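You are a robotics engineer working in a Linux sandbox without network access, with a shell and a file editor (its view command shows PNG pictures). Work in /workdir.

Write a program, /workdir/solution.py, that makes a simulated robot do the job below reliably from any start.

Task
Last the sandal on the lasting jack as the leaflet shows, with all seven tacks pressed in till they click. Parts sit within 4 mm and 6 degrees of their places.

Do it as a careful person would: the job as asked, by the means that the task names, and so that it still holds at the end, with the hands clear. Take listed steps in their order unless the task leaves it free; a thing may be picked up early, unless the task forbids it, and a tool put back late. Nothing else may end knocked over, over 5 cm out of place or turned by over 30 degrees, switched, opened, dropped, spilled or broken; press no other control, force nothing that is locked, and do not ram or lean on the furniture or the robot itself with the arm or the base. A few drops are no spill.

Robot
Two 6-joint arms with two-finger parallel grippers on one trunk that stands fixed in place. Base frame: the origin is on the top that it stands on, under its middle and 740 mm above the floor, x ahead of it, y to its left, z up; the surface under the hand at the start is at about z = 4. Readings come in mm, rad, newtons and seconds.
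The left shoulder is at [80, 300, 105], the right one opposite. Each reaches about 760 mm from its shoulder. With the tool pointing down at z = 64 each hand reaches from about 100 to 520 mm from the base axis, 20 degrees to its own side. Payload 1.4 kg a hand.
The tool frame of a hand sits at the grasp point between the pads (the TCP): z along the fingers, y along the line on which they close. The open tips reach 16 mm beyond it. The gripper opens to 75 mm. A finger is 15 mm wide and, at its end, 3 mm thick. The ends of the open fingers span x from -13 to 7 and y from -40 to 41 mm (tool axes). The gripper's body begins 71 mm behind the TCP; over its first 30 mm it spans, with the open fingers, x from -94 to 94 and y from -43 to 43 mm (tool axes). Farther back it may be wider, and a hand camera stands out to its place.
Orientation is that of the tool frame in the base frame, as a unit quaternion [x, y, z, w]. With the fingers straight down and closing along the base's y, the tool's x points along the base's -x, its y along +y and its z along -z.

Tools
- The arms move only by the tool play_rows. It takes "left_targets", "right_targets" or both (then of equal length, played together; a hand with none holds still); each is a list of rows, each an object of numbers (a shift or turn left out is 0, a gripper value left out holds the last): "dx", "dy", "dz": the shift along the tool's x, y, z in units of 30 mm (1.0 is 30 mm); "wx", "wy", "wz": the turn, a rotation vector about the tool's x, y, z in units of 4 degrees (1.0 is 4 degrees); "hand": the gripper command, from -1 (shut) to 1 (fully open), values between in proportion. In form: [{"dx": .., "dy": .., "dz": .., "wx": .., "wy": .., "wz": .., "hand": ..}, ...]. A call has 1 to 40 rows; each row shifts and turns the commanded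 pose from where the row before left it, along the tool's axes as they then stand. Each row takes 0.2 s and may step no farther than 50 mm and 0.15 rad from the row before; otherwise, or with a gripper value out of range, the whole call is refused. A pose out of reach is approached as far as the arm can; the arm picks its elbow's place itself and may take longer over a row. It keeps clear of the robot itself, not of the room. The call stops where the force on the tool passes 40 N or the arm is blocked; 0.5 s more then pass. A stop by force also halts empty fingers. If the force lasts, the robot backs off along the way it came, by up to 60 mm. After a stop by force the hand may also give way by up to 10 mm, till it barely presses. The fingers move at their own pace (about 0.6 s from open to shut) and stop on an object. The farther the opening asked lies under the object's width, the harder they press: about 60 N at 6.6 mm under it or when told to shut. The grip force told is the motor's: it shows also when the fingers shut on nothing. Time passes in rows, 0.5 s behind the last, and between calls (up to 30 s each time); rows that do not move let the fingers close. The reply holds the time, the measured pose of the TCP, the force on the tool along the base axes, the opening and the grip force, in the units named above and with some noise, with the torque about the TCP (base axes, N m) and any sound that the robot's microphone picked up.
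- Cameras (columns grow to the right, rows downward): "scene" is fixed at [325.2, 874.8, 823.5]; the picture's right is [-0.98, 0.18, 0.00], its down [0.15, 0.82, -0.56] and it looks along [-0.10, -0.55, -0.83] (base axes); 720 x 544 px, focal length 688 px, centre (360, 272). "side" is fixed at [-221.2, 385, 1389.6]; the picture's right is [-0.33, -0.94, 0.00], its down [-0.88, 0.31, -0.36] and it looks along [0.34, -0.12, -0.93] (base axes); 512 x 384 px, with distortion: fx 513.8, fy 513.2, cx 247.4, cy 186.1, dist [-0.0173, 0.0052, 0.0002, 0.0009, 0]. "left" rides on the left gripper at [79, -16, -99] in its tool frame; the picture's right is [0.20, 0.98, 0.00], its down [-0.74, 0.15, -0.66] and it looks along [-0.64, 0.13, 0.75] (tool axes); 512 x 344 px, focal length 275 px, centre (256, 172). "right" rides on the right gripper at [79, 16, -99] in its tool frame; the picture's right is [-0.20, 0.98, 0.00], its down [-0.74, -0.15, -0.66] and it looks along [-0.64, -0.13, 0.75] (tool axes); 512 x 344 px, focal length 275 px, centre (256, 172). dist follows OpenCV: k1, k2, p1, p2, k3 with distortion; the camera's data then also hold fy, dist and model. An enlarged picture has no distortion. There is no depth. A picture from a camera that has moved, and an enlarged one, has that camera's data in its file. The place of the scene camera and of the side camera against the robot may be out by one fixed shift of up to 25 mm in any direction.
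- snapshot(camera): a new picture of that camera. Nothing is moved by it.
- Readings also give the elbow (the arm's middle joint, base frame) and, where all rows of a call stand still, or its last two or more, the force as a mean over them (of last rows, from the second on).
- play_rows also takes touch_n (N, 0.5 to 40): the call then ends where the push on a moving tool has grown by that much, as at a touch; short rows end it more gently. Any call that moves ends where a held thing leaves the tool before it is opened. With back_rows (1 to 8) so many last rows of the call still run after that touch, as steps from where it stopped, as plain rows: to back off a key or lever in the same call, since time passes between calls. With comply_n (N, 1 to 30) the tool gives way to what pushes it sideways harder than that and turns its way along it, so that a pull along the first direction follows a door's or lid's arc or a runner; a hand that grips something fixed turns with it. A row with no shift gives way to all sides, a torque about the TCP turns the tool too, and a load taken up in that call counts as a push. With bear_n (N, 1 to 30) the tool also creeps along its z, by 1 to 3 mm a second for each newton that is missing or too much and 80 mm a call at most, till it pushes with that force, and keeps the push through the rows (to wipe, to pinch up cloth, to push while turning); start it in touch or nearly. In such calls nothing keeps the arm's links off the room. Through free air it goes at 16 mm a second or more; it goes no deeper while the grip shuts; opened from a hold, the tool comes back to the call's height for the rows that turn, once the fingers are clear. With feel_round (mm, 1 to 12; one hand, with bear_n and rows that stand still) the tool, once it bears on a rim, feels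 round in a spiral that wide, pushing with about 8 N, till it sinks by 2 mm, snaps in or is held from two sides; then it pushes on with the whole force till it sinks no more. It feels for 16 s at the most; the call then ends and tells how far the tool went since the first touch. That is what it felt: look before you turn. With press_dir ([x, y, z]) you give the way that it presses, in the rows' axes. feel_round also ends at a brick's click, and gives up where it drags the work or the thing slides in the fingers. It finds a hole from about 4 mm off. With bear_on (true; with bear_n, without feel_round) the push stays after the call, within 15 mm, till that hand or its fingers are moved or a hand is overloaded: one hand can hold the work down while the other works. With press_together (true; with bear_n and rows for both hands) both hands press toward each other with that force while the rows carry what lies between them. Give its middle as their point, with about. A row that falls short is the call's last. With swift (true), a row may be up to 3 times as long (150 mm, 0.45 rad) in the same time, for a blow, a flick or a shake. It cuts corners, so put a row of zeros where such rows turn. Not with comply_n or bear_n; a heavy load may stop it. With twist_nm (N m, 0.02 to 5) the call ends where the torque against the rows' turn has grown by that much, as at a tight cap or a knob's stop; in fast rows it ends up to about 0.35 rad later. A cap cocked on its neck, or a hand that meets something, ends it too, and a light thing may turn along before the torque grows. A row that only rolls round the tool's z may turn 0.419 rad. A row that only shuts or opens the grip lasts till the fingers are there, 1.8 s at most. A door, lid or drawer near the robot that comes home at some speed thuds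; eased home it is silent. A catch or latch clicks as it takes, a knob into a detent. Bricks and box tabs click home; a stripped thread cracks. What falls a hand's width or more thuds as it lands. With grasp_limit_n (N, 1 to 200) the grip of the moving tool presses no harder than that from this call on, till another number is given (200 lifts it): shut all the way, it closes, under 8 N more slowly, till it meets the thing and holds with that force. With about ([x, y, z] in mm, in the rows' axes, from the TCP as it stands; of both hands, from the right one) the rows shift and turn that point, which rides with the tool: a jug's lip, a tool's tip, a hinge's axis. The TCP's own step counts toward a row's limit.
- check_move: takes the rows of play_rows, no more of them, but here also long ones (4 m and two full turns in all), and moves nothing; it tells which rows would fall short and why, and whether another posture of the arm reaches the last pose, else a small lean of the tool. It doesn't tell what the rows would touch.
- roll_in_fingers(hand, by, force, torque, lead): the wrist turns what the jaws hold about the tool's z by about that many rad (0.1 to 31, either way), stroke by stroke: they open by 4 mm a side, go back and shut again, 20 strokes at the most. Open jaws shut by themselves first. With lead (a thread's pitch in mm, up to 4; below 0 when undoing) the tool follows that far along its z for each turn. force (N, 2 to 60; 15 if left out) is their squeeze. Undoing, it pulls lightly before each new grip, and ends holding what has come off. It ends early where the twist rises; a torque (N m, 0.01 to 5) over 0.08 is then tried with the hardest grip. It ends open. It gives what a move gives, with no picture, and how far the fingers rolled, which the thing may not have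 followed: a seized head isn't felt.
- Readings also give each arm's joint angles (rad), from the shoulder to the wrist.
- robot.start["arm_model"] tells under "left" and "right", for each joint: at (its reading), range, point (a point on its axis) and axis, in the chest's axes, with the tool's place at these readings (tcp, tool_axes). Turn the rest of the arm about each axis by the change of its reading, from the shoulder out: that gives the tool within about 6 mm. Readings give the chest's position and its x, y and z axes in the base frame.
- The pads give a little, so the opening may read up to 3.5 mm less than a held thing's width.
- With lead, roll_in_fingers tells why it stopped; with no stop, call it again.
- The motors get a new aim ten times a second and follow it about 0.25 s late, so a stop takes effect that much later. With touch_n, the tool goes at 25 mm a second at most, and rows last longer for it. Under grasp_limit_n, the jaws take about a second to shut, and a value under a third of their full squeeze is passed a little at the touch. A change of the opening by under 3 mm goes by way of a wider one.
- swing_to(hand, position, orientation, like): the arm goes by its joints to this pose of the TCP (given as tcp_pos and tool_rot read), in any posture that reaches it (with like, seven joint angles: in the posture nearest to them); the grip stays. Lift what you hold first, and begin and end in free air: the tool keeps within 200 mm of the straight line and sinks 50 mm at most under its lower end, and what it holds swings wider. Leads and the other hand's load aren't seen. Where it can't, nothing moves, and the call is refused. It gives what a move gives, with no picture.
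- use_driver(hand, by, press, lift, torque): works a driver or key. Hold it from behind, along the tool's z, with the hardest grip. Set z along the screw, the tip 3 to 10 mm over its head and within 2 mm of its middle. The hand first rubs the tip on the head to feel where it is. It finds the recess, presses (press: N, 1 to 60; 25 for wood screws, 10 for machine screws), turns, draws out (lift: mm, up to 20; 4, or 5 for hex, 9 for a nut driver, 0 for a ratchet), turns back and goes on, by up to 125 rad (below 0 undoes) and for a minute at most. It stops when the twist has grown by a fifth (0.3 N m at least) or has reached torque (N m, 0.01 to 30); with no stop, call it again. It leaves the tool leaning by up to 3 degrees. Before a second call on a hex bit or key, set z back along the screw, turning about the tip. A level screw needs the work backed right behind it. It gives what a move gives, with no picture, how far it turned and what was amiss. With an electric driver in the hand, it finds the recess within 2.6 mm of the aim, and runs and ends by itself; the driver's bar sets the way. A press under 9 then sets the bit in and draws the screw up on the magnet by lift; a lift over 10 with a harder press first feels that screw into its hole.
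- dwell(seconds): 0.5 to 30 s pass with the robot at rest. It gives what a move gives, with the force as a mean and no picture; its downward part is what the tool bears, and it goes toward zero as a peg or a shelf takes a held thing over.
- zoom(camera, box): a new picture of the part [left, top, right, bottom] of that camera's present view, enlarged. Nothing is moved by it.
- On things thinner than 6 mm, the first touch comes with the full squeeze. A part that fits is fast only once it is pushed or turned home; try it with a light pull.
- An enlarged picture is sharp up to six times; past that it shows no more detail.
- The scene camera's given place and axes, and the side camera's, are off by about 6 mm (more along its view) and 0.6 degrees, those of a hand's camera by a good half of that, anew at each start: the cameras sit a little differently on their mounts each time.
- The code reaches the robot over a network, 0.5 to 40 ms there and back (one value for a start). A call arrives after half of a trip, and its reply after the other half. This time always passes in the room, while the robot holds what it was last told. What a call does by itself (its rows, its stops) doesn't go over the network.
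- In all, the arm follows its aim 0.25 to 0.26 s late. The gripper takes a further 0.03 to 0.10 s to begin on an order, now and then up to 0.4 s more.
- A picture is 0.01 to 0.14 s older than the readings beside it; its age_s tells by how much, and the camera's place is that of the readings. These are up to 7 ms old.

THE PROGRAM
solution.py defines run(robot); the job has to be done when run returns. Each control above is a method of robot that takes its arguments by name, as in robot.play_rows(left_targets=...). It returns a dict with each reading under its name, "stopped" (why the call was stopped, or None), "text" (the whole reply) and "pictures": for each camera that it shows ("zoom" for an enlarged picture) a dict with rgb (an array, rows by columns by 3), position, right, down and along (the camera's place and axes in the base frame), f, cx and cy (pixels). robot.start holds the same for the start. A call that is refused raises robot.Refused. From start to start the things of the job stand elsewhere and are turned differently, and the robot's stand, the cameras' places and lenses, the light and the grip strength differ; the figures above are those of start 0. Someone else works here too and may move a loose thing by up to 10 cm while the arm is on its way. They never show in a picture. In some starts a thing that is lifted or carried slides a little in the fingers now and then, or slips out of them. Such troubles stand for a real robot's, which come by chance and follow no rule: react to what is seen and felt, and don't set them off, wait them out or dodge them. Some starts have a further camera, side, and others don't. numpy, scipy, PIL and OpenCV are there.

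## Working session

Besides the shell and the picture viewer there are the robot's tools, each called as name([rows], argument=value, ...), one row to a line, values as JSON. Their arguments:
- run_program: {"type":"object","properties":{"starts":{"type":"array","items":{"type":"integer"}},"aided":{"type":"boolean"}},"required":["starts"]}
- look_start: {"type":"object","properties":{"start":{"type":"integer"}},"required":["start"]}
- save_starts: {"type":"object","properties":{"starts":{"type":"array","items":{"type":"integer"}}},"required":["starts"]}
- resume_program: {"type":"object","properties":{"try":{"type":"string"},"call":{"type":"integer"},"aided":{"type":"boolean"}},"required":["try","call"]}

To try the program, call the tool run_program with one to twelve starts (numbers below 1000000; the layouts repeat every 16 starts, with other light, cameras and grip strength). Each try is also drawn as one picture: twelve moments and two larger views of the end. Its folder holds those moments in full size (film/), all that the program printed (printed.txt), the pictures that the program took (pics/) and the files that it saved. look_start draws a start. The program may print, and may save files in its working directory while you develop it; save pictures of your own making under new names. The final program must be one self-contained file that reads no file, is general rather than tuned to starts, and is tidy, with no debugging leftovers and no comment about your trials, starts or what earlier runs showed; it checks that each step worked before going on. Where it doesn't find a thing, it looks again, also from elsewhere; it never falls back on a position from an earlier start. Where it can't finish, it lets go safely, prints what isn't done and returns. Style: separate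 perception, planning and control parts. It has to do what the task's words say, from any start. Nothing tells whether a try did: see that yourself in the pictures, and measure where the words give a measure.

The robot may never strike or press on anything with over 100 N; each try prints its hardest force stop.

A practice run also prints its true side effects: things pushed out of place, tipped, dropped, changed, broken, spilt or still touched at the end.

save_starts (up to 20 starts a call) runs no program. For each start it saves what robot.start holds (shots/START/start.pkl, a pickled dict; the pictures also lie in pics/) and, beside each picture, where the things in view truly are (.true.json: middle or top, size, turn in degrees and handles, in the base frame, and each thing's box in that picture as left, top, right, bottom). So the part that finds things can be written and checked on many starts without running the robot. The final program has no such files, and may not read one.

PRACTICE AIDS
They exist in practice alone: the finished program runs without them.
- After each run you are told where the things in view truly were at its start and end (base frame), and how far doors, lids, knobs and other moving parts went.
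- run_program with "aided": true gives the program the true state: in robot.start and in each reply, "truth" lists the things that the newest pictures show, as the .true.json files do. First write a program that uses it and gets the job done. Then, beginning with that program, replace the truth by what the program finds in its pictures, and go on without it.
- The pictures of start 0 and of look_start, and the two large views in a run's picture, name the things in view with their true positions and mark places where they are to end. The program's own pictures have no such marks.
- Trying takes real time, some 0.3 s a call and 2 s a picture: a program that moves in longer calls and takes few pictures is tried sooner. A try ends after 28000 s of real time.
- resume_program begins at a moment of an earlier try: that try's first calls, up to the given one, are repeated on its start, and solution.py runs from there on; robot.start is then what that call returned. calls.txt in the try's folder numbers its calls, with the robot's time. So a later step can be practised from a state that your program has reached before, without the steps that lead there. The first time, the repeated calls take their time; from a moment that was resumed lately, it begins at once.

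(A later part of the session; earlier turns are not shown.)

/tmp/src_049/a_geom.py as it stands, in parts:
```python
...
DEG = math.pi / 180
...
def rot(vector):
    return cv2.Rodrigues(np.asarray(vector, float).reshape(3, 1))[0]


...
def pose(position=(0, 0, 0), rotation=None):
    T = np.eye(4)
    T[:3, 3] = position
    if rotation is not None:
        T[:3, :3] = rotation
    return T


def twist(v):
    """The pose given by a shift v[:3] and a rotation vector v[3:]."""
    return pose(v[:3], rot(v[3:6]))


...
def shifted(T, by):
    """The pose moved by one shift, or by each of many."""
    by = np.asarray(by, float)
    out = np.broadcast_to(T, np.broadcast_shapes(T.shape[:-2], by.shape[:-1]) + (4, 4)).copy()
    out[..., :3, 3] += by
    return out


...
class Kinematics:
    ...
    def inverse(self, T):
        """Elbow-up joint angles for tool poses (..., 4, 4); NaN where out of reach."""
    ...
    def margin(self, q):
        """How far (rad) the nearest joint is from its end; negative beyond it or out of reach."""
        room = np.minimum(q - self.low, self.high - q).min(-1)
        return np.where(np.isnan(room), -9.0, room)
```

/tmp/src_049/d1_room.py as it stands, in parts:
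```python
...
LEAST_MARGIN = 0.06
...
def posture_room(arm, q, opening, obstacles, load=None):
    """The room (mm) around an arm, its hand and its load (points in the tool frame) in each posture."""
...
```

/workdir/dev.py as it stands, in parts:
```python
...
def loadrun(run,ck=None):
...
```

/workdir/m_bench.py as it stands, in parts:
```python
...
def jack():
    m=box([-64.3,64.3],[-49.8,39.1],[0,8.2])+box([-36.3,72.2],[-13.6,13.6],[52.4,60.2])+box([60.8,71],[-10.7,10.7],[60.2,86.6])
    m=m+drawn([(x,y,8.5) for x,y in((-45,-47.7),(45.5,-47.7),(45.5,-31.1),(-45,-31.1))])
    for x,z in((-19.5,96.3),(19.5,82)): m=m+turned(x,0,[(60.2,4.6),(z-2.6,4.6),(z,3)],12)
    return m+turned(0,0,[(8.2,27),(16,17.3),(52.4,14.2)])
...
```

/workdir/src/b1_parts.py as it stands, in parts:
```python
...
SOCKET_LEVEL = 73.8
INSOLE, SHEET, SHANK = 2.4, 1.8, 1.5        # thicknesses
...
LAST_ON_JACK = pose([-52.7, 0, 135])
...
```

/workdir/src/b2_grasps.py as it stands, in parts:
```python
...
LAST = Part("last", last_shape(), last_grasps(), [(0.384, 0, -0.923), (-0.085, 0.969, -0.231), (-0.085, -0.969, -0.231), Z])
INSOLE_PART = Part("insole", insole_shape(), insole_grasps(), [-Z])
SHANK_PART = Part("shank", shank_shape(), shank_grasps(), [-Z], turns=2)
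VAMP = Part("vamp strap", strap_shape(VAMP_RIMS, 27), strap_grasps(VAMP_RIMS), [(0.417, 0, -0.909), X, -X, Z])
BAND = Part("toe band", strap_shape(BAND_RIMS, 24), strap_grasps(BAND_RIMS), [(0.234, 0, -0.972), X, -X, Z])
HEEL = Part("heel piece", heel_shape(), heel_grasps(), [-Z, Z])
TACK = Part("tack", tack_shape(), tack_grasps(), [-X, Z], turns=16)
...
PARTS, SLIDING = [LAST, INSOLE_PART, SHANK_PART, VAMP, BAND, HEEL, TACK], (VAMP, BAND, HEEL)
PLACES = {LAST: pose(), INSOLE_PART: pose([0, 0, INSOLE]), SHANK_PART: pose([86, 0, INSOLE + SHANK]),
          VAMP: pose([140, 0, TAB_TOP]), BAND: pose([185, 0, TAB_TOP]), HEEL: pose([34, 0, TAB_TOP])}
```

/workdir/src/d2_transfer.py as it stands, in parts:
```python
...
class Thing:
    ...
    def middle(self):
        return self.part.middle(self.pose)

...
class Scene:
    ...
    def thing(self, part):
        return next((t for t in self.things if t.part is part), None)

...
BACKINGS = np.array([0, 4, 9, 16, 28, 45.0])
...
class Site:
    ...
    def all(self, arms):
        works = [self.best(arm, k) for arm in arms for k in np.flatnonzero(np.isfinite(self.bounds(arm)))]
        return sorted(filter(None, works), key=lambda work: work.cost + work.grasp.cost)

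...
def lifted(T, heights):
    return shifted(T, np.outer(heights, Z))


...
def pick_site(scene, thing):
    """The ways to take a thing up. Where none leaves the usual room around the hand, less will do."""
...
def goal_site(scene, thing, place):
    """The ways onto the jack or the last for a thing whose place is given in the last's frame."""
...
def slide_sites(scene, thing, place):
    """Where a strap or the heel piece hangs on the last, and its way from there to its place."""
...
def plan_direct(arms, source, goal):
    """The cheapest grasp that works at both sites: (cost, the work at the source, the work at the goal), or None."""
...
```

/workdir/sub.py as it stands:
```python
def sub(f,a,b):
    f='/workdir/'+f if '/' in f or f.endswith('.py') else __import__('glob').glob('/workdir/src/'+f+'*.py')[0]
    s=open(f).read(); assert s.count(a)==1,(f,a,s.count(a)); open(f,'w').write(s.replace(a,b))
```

```bash
cd /workdir && cat > t_a.py <<'E'
from devscene import *
job,V=loadrun('049_start32','0128'); s=job.scene; L=s.arms[0]
s.thing(LAST).pose=s.jack@LAST_ON_JACK; s.thing(LAST).placed=True
print([ (t.part.name,t.middle.round()) for t in s.things if t.part is not TACK])
for part in (INSOLE_PART,SHANK_PART):
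    t=s.thing(part); g=goal_site(s,t,PLACES[part])
    rows=[]
    for k,gr in enumerate(g.grasps):
        for j,way in enumerate(g.ways):
            q=L.kin.inverse(way@gr.pose); m=L.margin(q)
            rows.append((m.min(),k,j,m,q))
    rows.sort(key=lambda r:-r[0])
    for r in rows[:5]:
        gr=g.grasps[r[1]]; way=g.ways[r[2]]; tools=way@gr.pose
        print(part.name,r[1],r[2],r[3].round(2),gr.pose[:3,3].round(),gr.pose[:3,2].round(2),round(gr.cost,1),r[4][0].round(2), posture_room(L,r[4],gr.width,g.hard).round(1))
        tt=shifted(tools[-1],BACKINGS[:,None]*Z); qq=L.kin.inverse(tt); print('  ',L.margin(qq).round(2), posture_room(L,qq,gr.width+10,g.hard).round(1))
print(L.calibration.values[:6], L.kin.margin(np.array([0,0,1.5,1.5,1.5,0])))
E
time python t_a.py; sed -n '/class Kinematics/,$p' src/a_geom.py
```

```text
[('last', array([271., 266., 102.])), ('insole', array([398., 135.,  16.])), ('heel piece', array([264., 628.,  18.])), ('toe band', array([133.,  84.,  16.])), ('vamp strap', array([126., 547.,  13.])), ('shank', array([478., 144.,   0.]))]
insole 48 1 [0.03 0.08 0.11] [58.  0. 11.] [-0.26  0.   -0.97] 1.1 [-0.12 -0.32  1.73  1.53  1.81  1.43] [20.   7.3  1.4]
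   [ 0.11  0.09  0.07  0.04 -0.   -0.07] [ 4.9  4.9  8.5 14.5 20.  20. ]
insole 46 1 [0.03 0.08 0.11] [56.  0. 10.] [ 0.  0. -1.] 1.0 [-0.36 -0.27  1.72  1.54  1.51  1.2 ] [20.   9.   1.2]
   [ 0.11  0.09  0.07  0.05  0.   -0.07] [ 4.9  5.2 10.2 17.2 20.  20. ]
insole 33 1 [0.03 0.08 0.11] [74.  0. 10.] [ 0.  0. -1.] 0.4 [-0.27 -0.29  1.73  1.54  1.52  1.29] [20.   9.   1.2]
   [ 0.11  0.09  0.07  0.04 -0.   -0.07] [ 4.9  5.2 10.2 17.2 20.  20. ]
insole 19 1 [0.03 0.07 0.11] [86.  0. 10.] [ 0.  0. -1.] 0.2 [ 0.27 -0.3   1.74  1.54  1.61 -1.32] [20.   9.   1.2]
   [ 0.11  0.09  0.07  0.04 -0.   -0.07] [ 4.5  5.2 10.2 17.2 20.  20. ]
insole 20 1 [0.03 0.07 0.1 ] [86.  0. 10.] [ 0.  0. -1.] 0.1 [-0.21 -0.3   1.74  1.54  1.53  1.35] [20.   9.   1.2]
   [ 0.1   0.09  0.07  0.04 -0.   -0.07] [ 4.6  5.2 10.2 17.2 20.  20. ]
shank 53 3 [0.42 0.37 0.41] [-10.   5.  11.] [ 0.   -0.37 -0.93] 2.5 [ 0.45 -0.64  2.16  1.15  1.78 -1.19] [15.8  2.9 -1.1]
   [0.41 0.39 0.38 0.35 0.31 0.25] [-1.6 -1.4  2.5  7.9 17.  20. ]
shank 82 2 [0.42 0.37 0.41] [10. -5. 11.] [ 0.    0.37 -0.93] 2.5 [ 0.45 -0.64  2.16  1.15  1.78 -1.19] [15.8  2.9 -1.1]
   [0.41 0.39 0.38 0.35 0.31 0.25] [-1.6 -1.4  2.5  7.9 17.  20. ]
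shank 59 2 [0.42 0.37 0.41] [-10.  -5.  11.] [ 0.    0.37 -0.93] 2.5 [-0.38 -0.65  2.16  1.15  1.38  1.22] [15.8  2.9 -0.5]
   [0.41 0.39 0.38 0.35 0.31 0.25] [-0.7 -1.3  2.9  8.  16.9 20. ]
shank 76 3 [0.42 0.37 0.41] [10.  5. 11.] [ 0.   -0.37 -0.93] 2.5 [-0.38 -0.65  2.16  1.15  1.38  1.22] [15.8  2.9 -0.5]
   [0.41 0.39 0.38 0.35 0.31 0.25] [-0.7 -1.3  2.9  8.  16.9 20. ]
shank 65 3 [0.42 0.37 0.41] [-0.  5. 11.] [ 0.   -0.37 -0.93] 2.5 [ 0.38 -0.66  2.17  1.15  1.75 -1.25] [15.8  4.6 -1. ]
   [0.41 0.39 0.38 0.35 0.31 0.25] [-1.6 -0.8  2.5  7.9 17.  20. ]
[ 0.03 -0.   -0.01  0.03  0.02  0.02] 0.03588999999999998
class Kinematics:
    """One arm's joints, from the model that the robot tells at the start. Its level takes readings to the bench's frame."""

    JOINTS = [0, 1, 3, 4, 5, 6]

    def __init__(self, model, chest):
        self.at = np.array(model["at"])[self.JOINTS]
        self.low, self.high = np.array(model["range"])[self.JOINTS].T
        self.points = np.array(model["point"])[self.JOINTS] + chest
        self.axes = unit(np.array(model["axis"])[self.JOINTS])
        axes = Rotation.from_matrix(np.array(model["tool_axes"]).T).as_matrix()
        self.tool = pose(np.array(model["tcp"]) + chest, axes)
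        p, a = self.points, self.axes
        self.base, self.level = p[0], np.eye(4)
        wrist = p[5] + a[5] * np.dot(p[4] - p[5], a[5])
        self.wrist_in_tool = apply(inv(self.tool), wrist)
        self.ahead = unit(np.cross(a[1], Z))
        flat = [np.array([np.dot(v - p[0], self.ahead), v[2]]) for v in (p[1], p[2], p[3], wrist)]
        self.shoulder = flat[0]
        links = np.diff(flat, axis=0)
        self.lengths = np.linalg.norm(links, axis=1)
        self.slopes = np.arctan2(links[:, 0], links[:, 1])
        # Keep away from a straight elbow and from the wrist's two singular postures.
        self.low[2] = max(self.low[2], self.at[2] - self.slopes[1] + self.slopes[0] + 0.3)
        self.low[4], self.high[4] = self.low[4] + 0.15, self.high[4] - 0.15

    def frames(self, q):
        """How each link has moved from the model's posture: (..., 6, 4, 4)."""
        q = np.asarray(q, float)
        out = np.zeros(q.shape[:-1] + (6, 4, 4))
        T = self.level
        for j in range(6):
            step = np.zeros(q.shape[:-1] + (4, 4))
            R = axis_rotations(self.axes[j], q[..., j] - self.at[j])
            step[..., :3, :3], step[..., 3, 3] = R, 1
            step[..., :3, 3] = self.points[j] - R @ self.points[j]
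            T = T @ step
            out[..., j, :, :] = T
        return out

    def forward(self, q):
        return self.frames(q)[..., 5, :, :] @ self.tool

    def joint_lines(self, q):
        """A point on each joint's axis, the axes, and the tool's pose."""
        F = self.frames(q)
        points = np.einsum("...jab,jb->...ja", F[..., :3, :3], self.points) + F[..., :3, 3]
        axes = np.einsum("...jab,jb->...ja", F[..., :3, :3], self.axes)
        return points, axes, F[..., 5, :, :] @ self.tool

    def inverse(self, T):
        """Elbow-up joint angles for tool poses (..., 4, 4); NaN where out of reach."""
        T = inv(self.level) @ T
        R = T[..., :3, :3]
        wrist = R @ self.wrist_in_tool + T[..., :3, 3]
        flat = wrist - self.base
        yaw = np.arctan2(flat @ np.cross(Z, self.ahead), flat @ self.ahead)
        basis = np.column_stack([self.ahead, np.cross(Z, self.ahead), Z])
        rest = np.swapaxes(axis_rotations(Z, yaw), -1, -2) @ R @ self.tool[:3, :3].T
        along = rest @ self.tool[:3, 2] @ basis
        own = self.tool[:3, 2] @ basis
        side = np.arcsin(np.clip(along[..., 1], -1, 1)) - math.asin(own[1])
        pitch = np.arctan2(-along[..., 0], -along[..., 2]) - math.atan2(-own[0], -own[2])
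        swing = side * np.sign(np.cross(self.axes[4], self.tool[:3, 2]) @ basis[:, 1])
        done = axis_rotations(self.axes[1], pitch) @ axis_rotations(self.axes[4], swing)
        spin = np.swapaxes(done, -1, -2) @ rest @ self.tool[:3, 0]
        roll = np.arctan2(spin @ np.cross(self.axes[5], self.tool[:3, 0]), spin @ self.tool[:3, 0])
        upper, fore, hand = self.lengths
        r = np.hypot(flat[..., 0], flat[..., 1]) - hand * np.sin(self.slopes[2] + pitch) - self.shoulder[0]
        z = wrist[..., 2] - hand * np.cos(self.slopes[2] + pitch) - self.shoulder[1]
        with np.errstate(invalid="ignore"):
            bend = np.arccos((r * r + z * z - upper ** 2 - fore ** 2) / (2 * upper * fore))
        lift = np.arctan2(r, z) - np.arctan2(fore * np.sin(bend), upper + fore * np.cos(bend))
        d2, d3 = lift - self.slopes[0], bend - (self.slopes[1] - self.slopes[0])
        d4 = (pitch - d2 - d3 + self.at[3] + math.pi) % (2 * math.pi) - math.pi - self.at[3]
        return self.at + np.stack([yaw * self.axes[0][2], d2, d3, d4, swing, roll], -1)

    def margin(self, q):
        """How far (rad) the nearest joint is from its end; negative beyond it or out of reach."""
        room = np.minimum(q - self.low, self.high - q).min(-1)
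        return np.where(np.isnan(room), -9.0, room)
real	0m3.361s
user	0m3.417s
sys	0m0.136s
```

```bash
cd /workdir && python - <<'E'
from sub import sub
sub('d2_', '''            margins = arm.margin(q)
            if margins[:-1].min() < LEAST_MARGIN or margins[-1] < LEAST_MARGIN - 0.1 * self.only_left:
''', '''            if (arm.margin(q) < LEAST_MARGIN - self.only_left * BACKINGS / 300).any():
''')
sub('d2_', '''{LAST: ((58, 41, 17, 0), (10, 6, 2, 0), pose(-SOCKET_LEVEL * Z)),
                                 INSOLE_PART: ((62, 13, 5.2), (10, 0, 0), pose()), SHANK_PART: ((28, 10, 0), (8, 0, 0), pose())}[part]''',
'''{LAST: ((58, 41, 17, 0), (12, 7, 2.5, 0), pose(-SOCKET_LEVEL * Z)),
                                 INSOLE_PART: ((62, 13, 5.2), (18, 4, 3), pose()), SHANK_PART: ((28, 10, 0), (10, 4, 3), pose())}[part]''')
sub('d2_', 'itertools.product((1, 0.6), (direction', 'itertools.product((1, 0.6, 0.35), (direction')
E
cat > t_a.py <<'E'
from devscene import *
job,V=loadrun('049_start32','0128'); s=job.scene; L=s.arms[0]
s.thing(LAST).pose=s.jack@LAST_ON_JACK; s.thing(LAST).placed=True
for off in (0.03,0.06):
  L.calibration.values[3]=off
  for part in (INSOLE_PART,SHANK_PART,VAMP,BAND,HEEL):
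    t=s.thing(part); g=goal_site(s,t,PLACES[part]); d=plan_direct(s.arms,pick_site(s,t),g); print(part.name,d and (round(d[0],2),d[1].arm.name,d[1].arm.margin(d[1].arm.kin.inverse(d[2].way@d[2].grasp.pose)).round(2)), len(g.all(s.arms)))
    if part is INSOLE_PART: t.old=t.pose; t.pose=s.thing(LAST).pose@PLACES[part]; t.placed=True
  t=s.thing(INSOLE_PART); t.pose=t.old; t.placed=False
E
time python t_a.py; grep -n "offset\|PRIOR\|SIGMA" src/c1_calib.py | head; for r in runs/04[89]_start*; do python - <<E
from dev import *
try:
    job,V=loadrun('${r#runs/}',None); print('${r#runs/}',[a.calibration.values[:6].round(2).tolist() for a in job.arms])
except Exception as e: print(e)
E
done 2>&1 | tail -8
```

```text
insole (np.float64(1.81), 'left', array([0.14, 0.13, 0.15])) 20
shank (np.float64(3.63), 'left', array([0.13, 0.12, 0.14])) 14
vamp strap None 17
toe band None 9
heel piece (np.float64(1.1), 'left', array([0.12, 0.13, 0.14, 0.15])) 12
insole (np.float64(1.69), 'left', array([0.17, 0.16, 0.18])) 26
shank (np.float64(3.04), 'left', array([0.1 , 0.09, 0.11])) 20
vamp strap None 17
toe band None 9
heel piece (np.float64(0.86), 'left', array([0.15, 0.16, 0.17, 0.18])) 14
10:    SIGMA = np.r_[[2 * DEG] * 6, [4.0] * 3, [0.45 * DEG] * 3, 0.3]
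16:        self.values, self.bench_hue = np.zeros(len(self.SIGMA)), np.zeros(2, np.float32)
182:    size, count = len(Calibration.SIGMA), len(views)
188:    sigma = np.r_[np.tile(Calibration.SIGMA, len(cals)), np.tile([0.3] * 3 + [0.07 * DEG] * 3, count)]
247:            J = np.array([(tie(x[own] + step) - miss) / step.sum() for step in np.diag(1e-3 * cal.SIGMA)])
049_start32 [[0.03, -0.0, -0.01, 0.03, 0.02, 0.02], [-0.02, -0.0, -0.0, 0.07, -0.01, -0.05]]
049_start33 [[-0.01, 0.0, -0.01, -0.02, -0.04, 0.01], [-0.01, 0.0, 0.0, -0.02, 0.01, 0.02]]
049_start34 [[0.02, 0.0, -0.01, -0.04, -0.01, 0.0], [-0.03, -0.0, -0.0, 0.01, -0.02, 0.02]]
049_start35 [[0.02, -0.0, -0.0, -0.03, 0.04, -0.01], [-0.01, -0.0, 0.0, -0.02, -0.02, -0.0]]
049_start36 [[-0.0, 0.0, 0.0, 0.05, -0.01, -0.05], [0.01, -0.0, 0.0, 0.05, 0.03, 0.03]]
049_start38 [[-0.03, 0.01, 0.0, 0.03, 0.01, -0.03], [0.02, 0.0, -0.0, -0.03, -0.03, 0.03]]
049_start44 [[-0.0, 0.01, -0.0, -0.0, -0.03, -0.0], [-0.01, 0.0, 0.0, 0.01, 0.01, -0.01]]
049_start45 [[-0.02, -0.0, -0.0, 0.0, 0.0, 0.01], [0.01, -0.01, -0.0, -0.05, -0.01, 0.02]]
real	0m13.373s
user	0m13.472s
sys	0m0.096s
```

```bash
cd /workdir && python - <<'E'
from sub import sub
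sub('d2_', '''        ways = [lifted(place, heights) @ [pivot @ twist(np.r_[0, 0, 0, side * roll * DEG * X]) @ inv(pivot) for roll in rolls] for side in (0, 1, -1)]
        tolls = np.repeat([0, 1, 1], len(part.turns))
''', '''        shares = np.array([0, 1, -1, 1.9, -1.9])
        ways = [lifted(place, heights) @ [pivot @ pose(rotation=rot(share * roll * DEG * X)) @ inv(pivot) for roll in rolls] for share in shares]
        tolls = np.repeat(shares ** 2, len(part.turns))
''')
sub('d2_', '(18, 4, 3), pose()), SHANK', '(16, 4, 3), pose()), SHANK')
E
cat > t_a.py <<'E'
from devscene import *
job,V=loadrun('049_start32','0128'); s=job.scene; L=s.arms[0]
for off in (-0.02,-0.06):
  L.calibration.values[3]=off; t=s.thing(LAST)
  g=goal_site(s,t,pose()); d=plan_direct(s.arms,pick_site(s,t),g); print(d and (d[0],d[1].arm.name,d[2].way[:,:3,2],d[1].arm.margin(d[1].arm.kin.inverse(d[2].way@d[2].grasp.pose))))
s.thing(LAST).pose=s.jack@LAST_ON_JACK; s.thing(LAST).placed=True
for off in (-0.02,-0.06):
  L.calibration.values[3]=off
  for part in (INSOLE_PART,SHANK_PART,VAMP,BAND,HEEL):
    t=s.thing(part); g=goal_site(s,t,PLACES[part]); d=plan_direct(s.arms,pick_site(s,t),g); print(part.name,d and (round(d[0],2),d[1].arm.name,d[1].arm.margin(d[1].arm.kin.inverse(d[2].way@d[2].grasp.pose)).round(2)), len(g.all(s.arms)))
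    if part is INSOLE_PART: t.old=t.pose; t.pose=s.thing(LAST).pose@PLACES[part]; t.placed=True
    if part in SLIDING:
        o=t.pose; t.pose=s.thing(LAST).pose@shifted(PLACES[part],X*(-6 if part is HEEL else 20)); d=plan_direct(s.arms,*slide_sites(s,t,PLACES[part])); print('  slide',d and (round(d[0],2),d[1].arm.name,d[1].arm.margin(d[1].arm.kin.inverse(d[2].way@d[2].grasp.pose)).round(2))); t.pose=o
  t=s.thing(INSOLE_PART); t.pose=t.old; t.placed=False
E
time python t_a.py
```

```text
(np.float64(2.41952524062886), 'left', array([[-0.21,  0.  ,  0.98],
       [-0.12,  0.  ,  0.99],
       [-0.04,  0.  ,  1.  ],
       [ 0.  ,  0.  ,  1.  ]]), array([0.08, 0.07, 0.11, 0.14]))
(np.float64(3.4591914567524173), 'left', array([[-0.21,  0.  ,  0.98],
       [-0.12,  0.  ,  0.99],
       [-0.04,  0.  ,  1.  ],
       [ 0.  ,  0.  ,  1.  ]]), array([0.08, 0.07, 0.1 , 0.13]))
insole (np.float64(2.13), 'left', array([0.07, 0.08, 0.1 ])) 14
shank (np.float64(7.03), 'left', array([0.21, 0.11, 0.13])) 10
vamp strap None 15
  slide (np.float64(0.46), 'left', array([0.29, 0.29, 0.29]))
toe band None 7
  slide (np.float64(0.52), 'left', array([0.41, 0.41, 0.41]))
heel piece (np.float64(1.5), 'left', array([0.07, 0.08, 0.09, 0.1 ])) 12
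  slide None
insole (np.float64(5.87), 'left', array([0.26, 0.09, 0.1 ])) 1
shank None 0
vamp strap None 15
  slide (np.float64(0.51), 'left', array([0.48, 0.48, 0.48]))
toe band None 7
  slide (np.float64(0.52), 'left', array([0.37, 0.37, 0.37]))
heel piece None 3
  slide None
real	0m7.683s
user	0m7.779s
sys	0m0.096s
```

```bash
cd /workdir && python - <<'E'
from sub import sub
sub('d1_', 'LEAST_MARGIN = 0.06', 'LEAST_MARGIN = 0.04')
sub('d2_', '4 * np.maximum(0.3 - margin, 0), np.inf)', '4 * np.maximum(0.3 - margin, 0) + 40 * np.maximum(0.08 - margin, 0), np.inf)')
E
time python t_a.py; grep -n LEAST_MARGIN src/*.py | cut -c1-170; cat src/c2_fit.py | sed -n '/^Body\|^class Fit\|^Fit/,$p'
```

```text
(np.float64(2.580475610217484), 'left', array([[-0.21,  0.  ,  0.98],
       [-0.12,  0.  ,  0.99],
       [-0.04,  0.  ,  1.  ],
       [ 0.  ,  0.  ,  1.  ]]), array([0.09, 0.09, 0.12, 0.16]))
(np.float64(3.646591763492223), 'left', array([[-0.21,  0.  ,  0.98],
       [-0.12,  0.  ,  0.99],
       [-0.04,  0.  ,  1.  ],
       [ 0.  ,  0.  ,  1.  ]]), array([0.08, 0.07, 0.1 , 0.13]))
insole (np.float64(2.71), 'left', array([0.07, 0.08, 0.1 ])) 21
shank (np.float64(4.51), 'left', array([0.08, 0.06, 0.09])) 14
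vamp strap None 15
  slide (np.float64(0.46), 'left', array([0.29, 0.29, 0.29]))
toe band None 7
  slide (np.float64(0.52), 'left', array([0.41, 0.41, 0.41]))
heel piece (np.float64(2.04), 'left', array([0.07, 0.08, 0.09, 0.1 ])) 12
  slide None
insole (np.float64(5.87), 'left', array([0.26, 0.09, 0.1 ])) 4
shank (np.float64(7.93), 'left', array([0.17, 0.07, 0.09])) 10
vamp strap None 15
  slide (np.float64(0.51), 'left', array([0.48, 0.48, 0.48]))
toe band None 7
  slide (np.float64(0.52), 'left', array([0.37, 0.37, 0.37]))
heel piece None 8
  slide None
src/d1_room.py:8:LEAST_MARGIN = 0.04
src/d1_room.py:186:        fresh = fresh[arm.margin(fresh) > LEAST_MARGIN]
src/d2_transfer.py:187:    costs[free] = np.where(margin > LEAST_MARGIN, 4 * np.maximum(0.3 - margin, 0) + 40 * np.maximum(0.08 - margin, 0), np.inf)
src/d2_transfer.py:263:        count = np.cumprod(arm.margin(q) > LEAST_MARGIN).sum()
src/d2_transfer.py:287:            if (arm.margin(q) < LEAST_MARGIN - self.only_left * BACKINGS / 300).any():
src/d2_transfer.py:572:            if not np.isfinite(costs[n]) or hold.arm.margin(q).min() < LEAST_MARGIN:
src/e_arm.py:84:            margin[folded] = np.minimum(margin[folded], LEAST_MARGIN + (room + 22) / 190)
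class Fit:
    """A shape's pose, the share of its outline that the pictures confirm, and how many whole outlines they show.

    The weakest support is that in the worst of the pictures that show a good deal of it.
    """

    def __init__(self, T, support=0.0, seen=0.0, weakest=0.0):
        self.pose, self.support, self.seen, self.weakest, self.merit = T, support, seen, weakest, support

    @classmethod
    def summed(cls, T, tallies):
        """From each picture's count of confirmed points, of all points, and the share of the outline that these make."""
        good, count, seen = np.reshape(tallies, (-1, 3)).T
        support = good.sum() / max(count.sum(), 1)
        return cls(T, support, seen.sum(), (good / count)[(seen > 0.3) & (count > 25)].min(initial=support))


class Body:
    """A shape to be fitted. sigma tells how far it may stray from its pose, along and about the base axes.

    For a shape in a hand (the holder is the arm's name), the pose and the axes are those of the tool frame.
    Stale views are those taken before it last moved.
    """

    def __init__(self, mesh, T, sigma, holder=None, stale=()):
        self.mesh, self.pose, self.sigma, self.holder, self.stale = mesh, T, np.array(sigma, float), holder, stale
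        self.centre = (mesh.points.min(0) + mesh.points.max(0)) / 2

    def frame(self, view):
        return view.hand_of(self.holder).tool if self.holder else np.eye(4)

    def scale(self, view):
        return view.f / max(np.linalg.norm(apply(self.frame(view) @ self.pose, self.centre) - view.pose[:3, 3]), 30)

    def strays(self, T):
        """How far a pose strays, in sigmas, and how that changes with a twist of the pose."""
        R = T[:3, :3]
        stray = np.r_[apply(T, self.centre) - apply(self.pose, self.centre), rotvec(R @ self.pose[:3, :3].T)]
        return stray / self.sigma, np.block([[R, R @ np.cross(self.centre, np.eye(3))], [np.zeros((3, 3)), R]]) / self.sigma[:, None]


def fit_shapes(bodies, views, reach, blockers=(), samples=260, own_hand=False, offsets=None):
    """Moves shapes by up to about reach (mm) till their edges lie on those of the pictures.

    The result holds for the arm as it stood in the last view; at the other stands, the arms may have been a little off.
    If offsets are given (a pose for each stand), the fit starts from them and brings them up to date.
    """
    poses, own, datum = [body.pose for body in bodies], 6 * len(bodies), views[-1].hand
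    pivot = pose(apply(bodies[0].frame(views[-1]) @ poses[0], bodies[0].centre))
    holders = [body.holder for body in bodies if body.holder]
    hands = {hand.stand: hand for view in views[::-1] for hand in [view.hand] + [view.hand_of(name) for name in holders]}
    stands, slips = list(hands), np.zeros((len(hands), 6))
    looseness = [min(0.5 + gap(hand.tool, datum.tool)[0] / 200, 1) if hand.name == datum.name else 1.9 if offsets is None else 4
                 for hand in hands.values()]
    stiffness = 1 / np.outer([1e-3] + looseness[1:], [0.6] * 3 + [0.12 * DEG] * 3).ravel() ** 2
    for k, stand in enumerate(stands):
        if k and stand in (offsets or ()):
            offset = inv(pivot) @ offsets[stand] @ pivot
            slips[k] = np.r_[offset[:3, 3], rotvec(offset)]

    def slipped(n, view):
        """The stands that bear on where a view shows a body, each with its sign."""
        holding = [(stands.index(view.hand_of(bodies[n].holder).stand), 1)] if bodies[n].holder else []
        return [(stands.index(view.stand), -1)] + holding

    def placed(n, view):
        return pivot @ twist(sum(sign * slips[k] for k, sign in slipped(n, view))) @ inv(pivot) @ bodies[n].frame(view) @ poses[n]

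    floor, fits = 2.5 / max(body.scale(view) for body in bodies for view in views), [Fit(T) for T in poses]
    for level in np.geomspace(max(reach, floor), floor, int(math.log(max(reach / floor, 1)) / 0.6) + 2):
        found = []
        for n, body, view in [(n, body, view) for n, body in enumerate(bodies) for view in views if view not in body.stale]:
            others = [(other.mesh, placed(m, view)) for m, other in enumerate(bodies) if not other.holder and view not in other.stale]
            spacing = max(2.5, min(np.ptp(body.mesh.points, axis=0).max() * body.scale(view), 500) * 5 / samples)
            outline = Outline(body.mesh, placed(n, view), view, list(blockers) + others, spacing, own_hand, 0 if body.holder else level)
            if len(outline.points) > 3:
                pixels = max(level * body.scale(view), 2.5)
                found.append((n, view, outline, pixels) + outline.profiles(view, pixels * 1.3))
        for narrow in (0.55, 0.42, 0.32):
            H, pull = np.diag(np.r_[np.zeros(own), stiffness]), np.r_[np.zeros(own), stiffness * slips.ravel()]
            tallies = [[] for _ in bodies]
            for n, view, outline, pixels, where, strength in found:
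                T = placed(n, view)
                c = apply(inv(view.pose) @ T, outline.points)
                flat = c[:, :2] / c[:, 2:]
                moved = ((view.f * flat + view.centre - outline.pixels) * outline.normals).sum(1)
                miss, weight, best = pull_to_edges(where, strength, moved, narrow * pixels)
                push = view.f / c[:, 2:] * np.c_[outline.normals, -(outline.normals * flat).sum(1)] @ view.pose[:3, :3].T
                J = np.zeros((len(c), len(H)))
                J[:, 6 * n:6 * n + 6] = np.c_[push @ T[:3, :3], np.cross(outline.points, push @ T[:3, :3])]
                for k, sign in slipped(n, view):
                    J[:, own + 6 * k:own + 6 * k + 6] += sign * np.c_[push, np.cross(apply(inv(pivot) @ T, outline.points), push)]
                weighted = J.T * weight / (narrow * pixels * 1.5) ** 2
                H, pull = H + weighted @ J, pull + weighted @ miss
                tallies[n].append((np.minimum(best * 2, 1).sum(), len(c), len(c) / outline.possible))
            for n, body in enumerate(bodies):
                stray, J = body.strays(poses[n])
                H[6 * n:6 * n + 6, 6 * n:6 * n + 6] += J.T @ J
                pull[6 * n:6 * n + 6] += J.T @ stray
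            steps = -np.linalg.solve(H, pull).reshape(-1, 6)
            poses, slips = [T @ twist(step) for T, step in zip(poses, steps)], slips + steps[len(bodies):]
            fits = [Fit.summed(T, tally) for T, tally in zip(poses, tallies)]
    if offsets is not None:
        offsets.update({stand: pivot @ twist(slip) @ inv(pivot) for stand, slip in zip(stands, slips)})
    for n, fit in enumerate(fits):  #D
        fit.slips = {s: v.round(1)[:3].tolist() for s, v in zip(stands, slips)}  #D
        fit.drawn = {view: placed(n, view) for view in views}  #D
    return fits


def fit_shape(mesh, T, views, reach, sigma, blockers=(), holder=None, **options):
    return fit_shapes([Body(mesh, T, sigma, holder)], views, reach, blockers, **options)[0]
real	0m11.725s
user	0m11.800s
sys	0m0.120s
```

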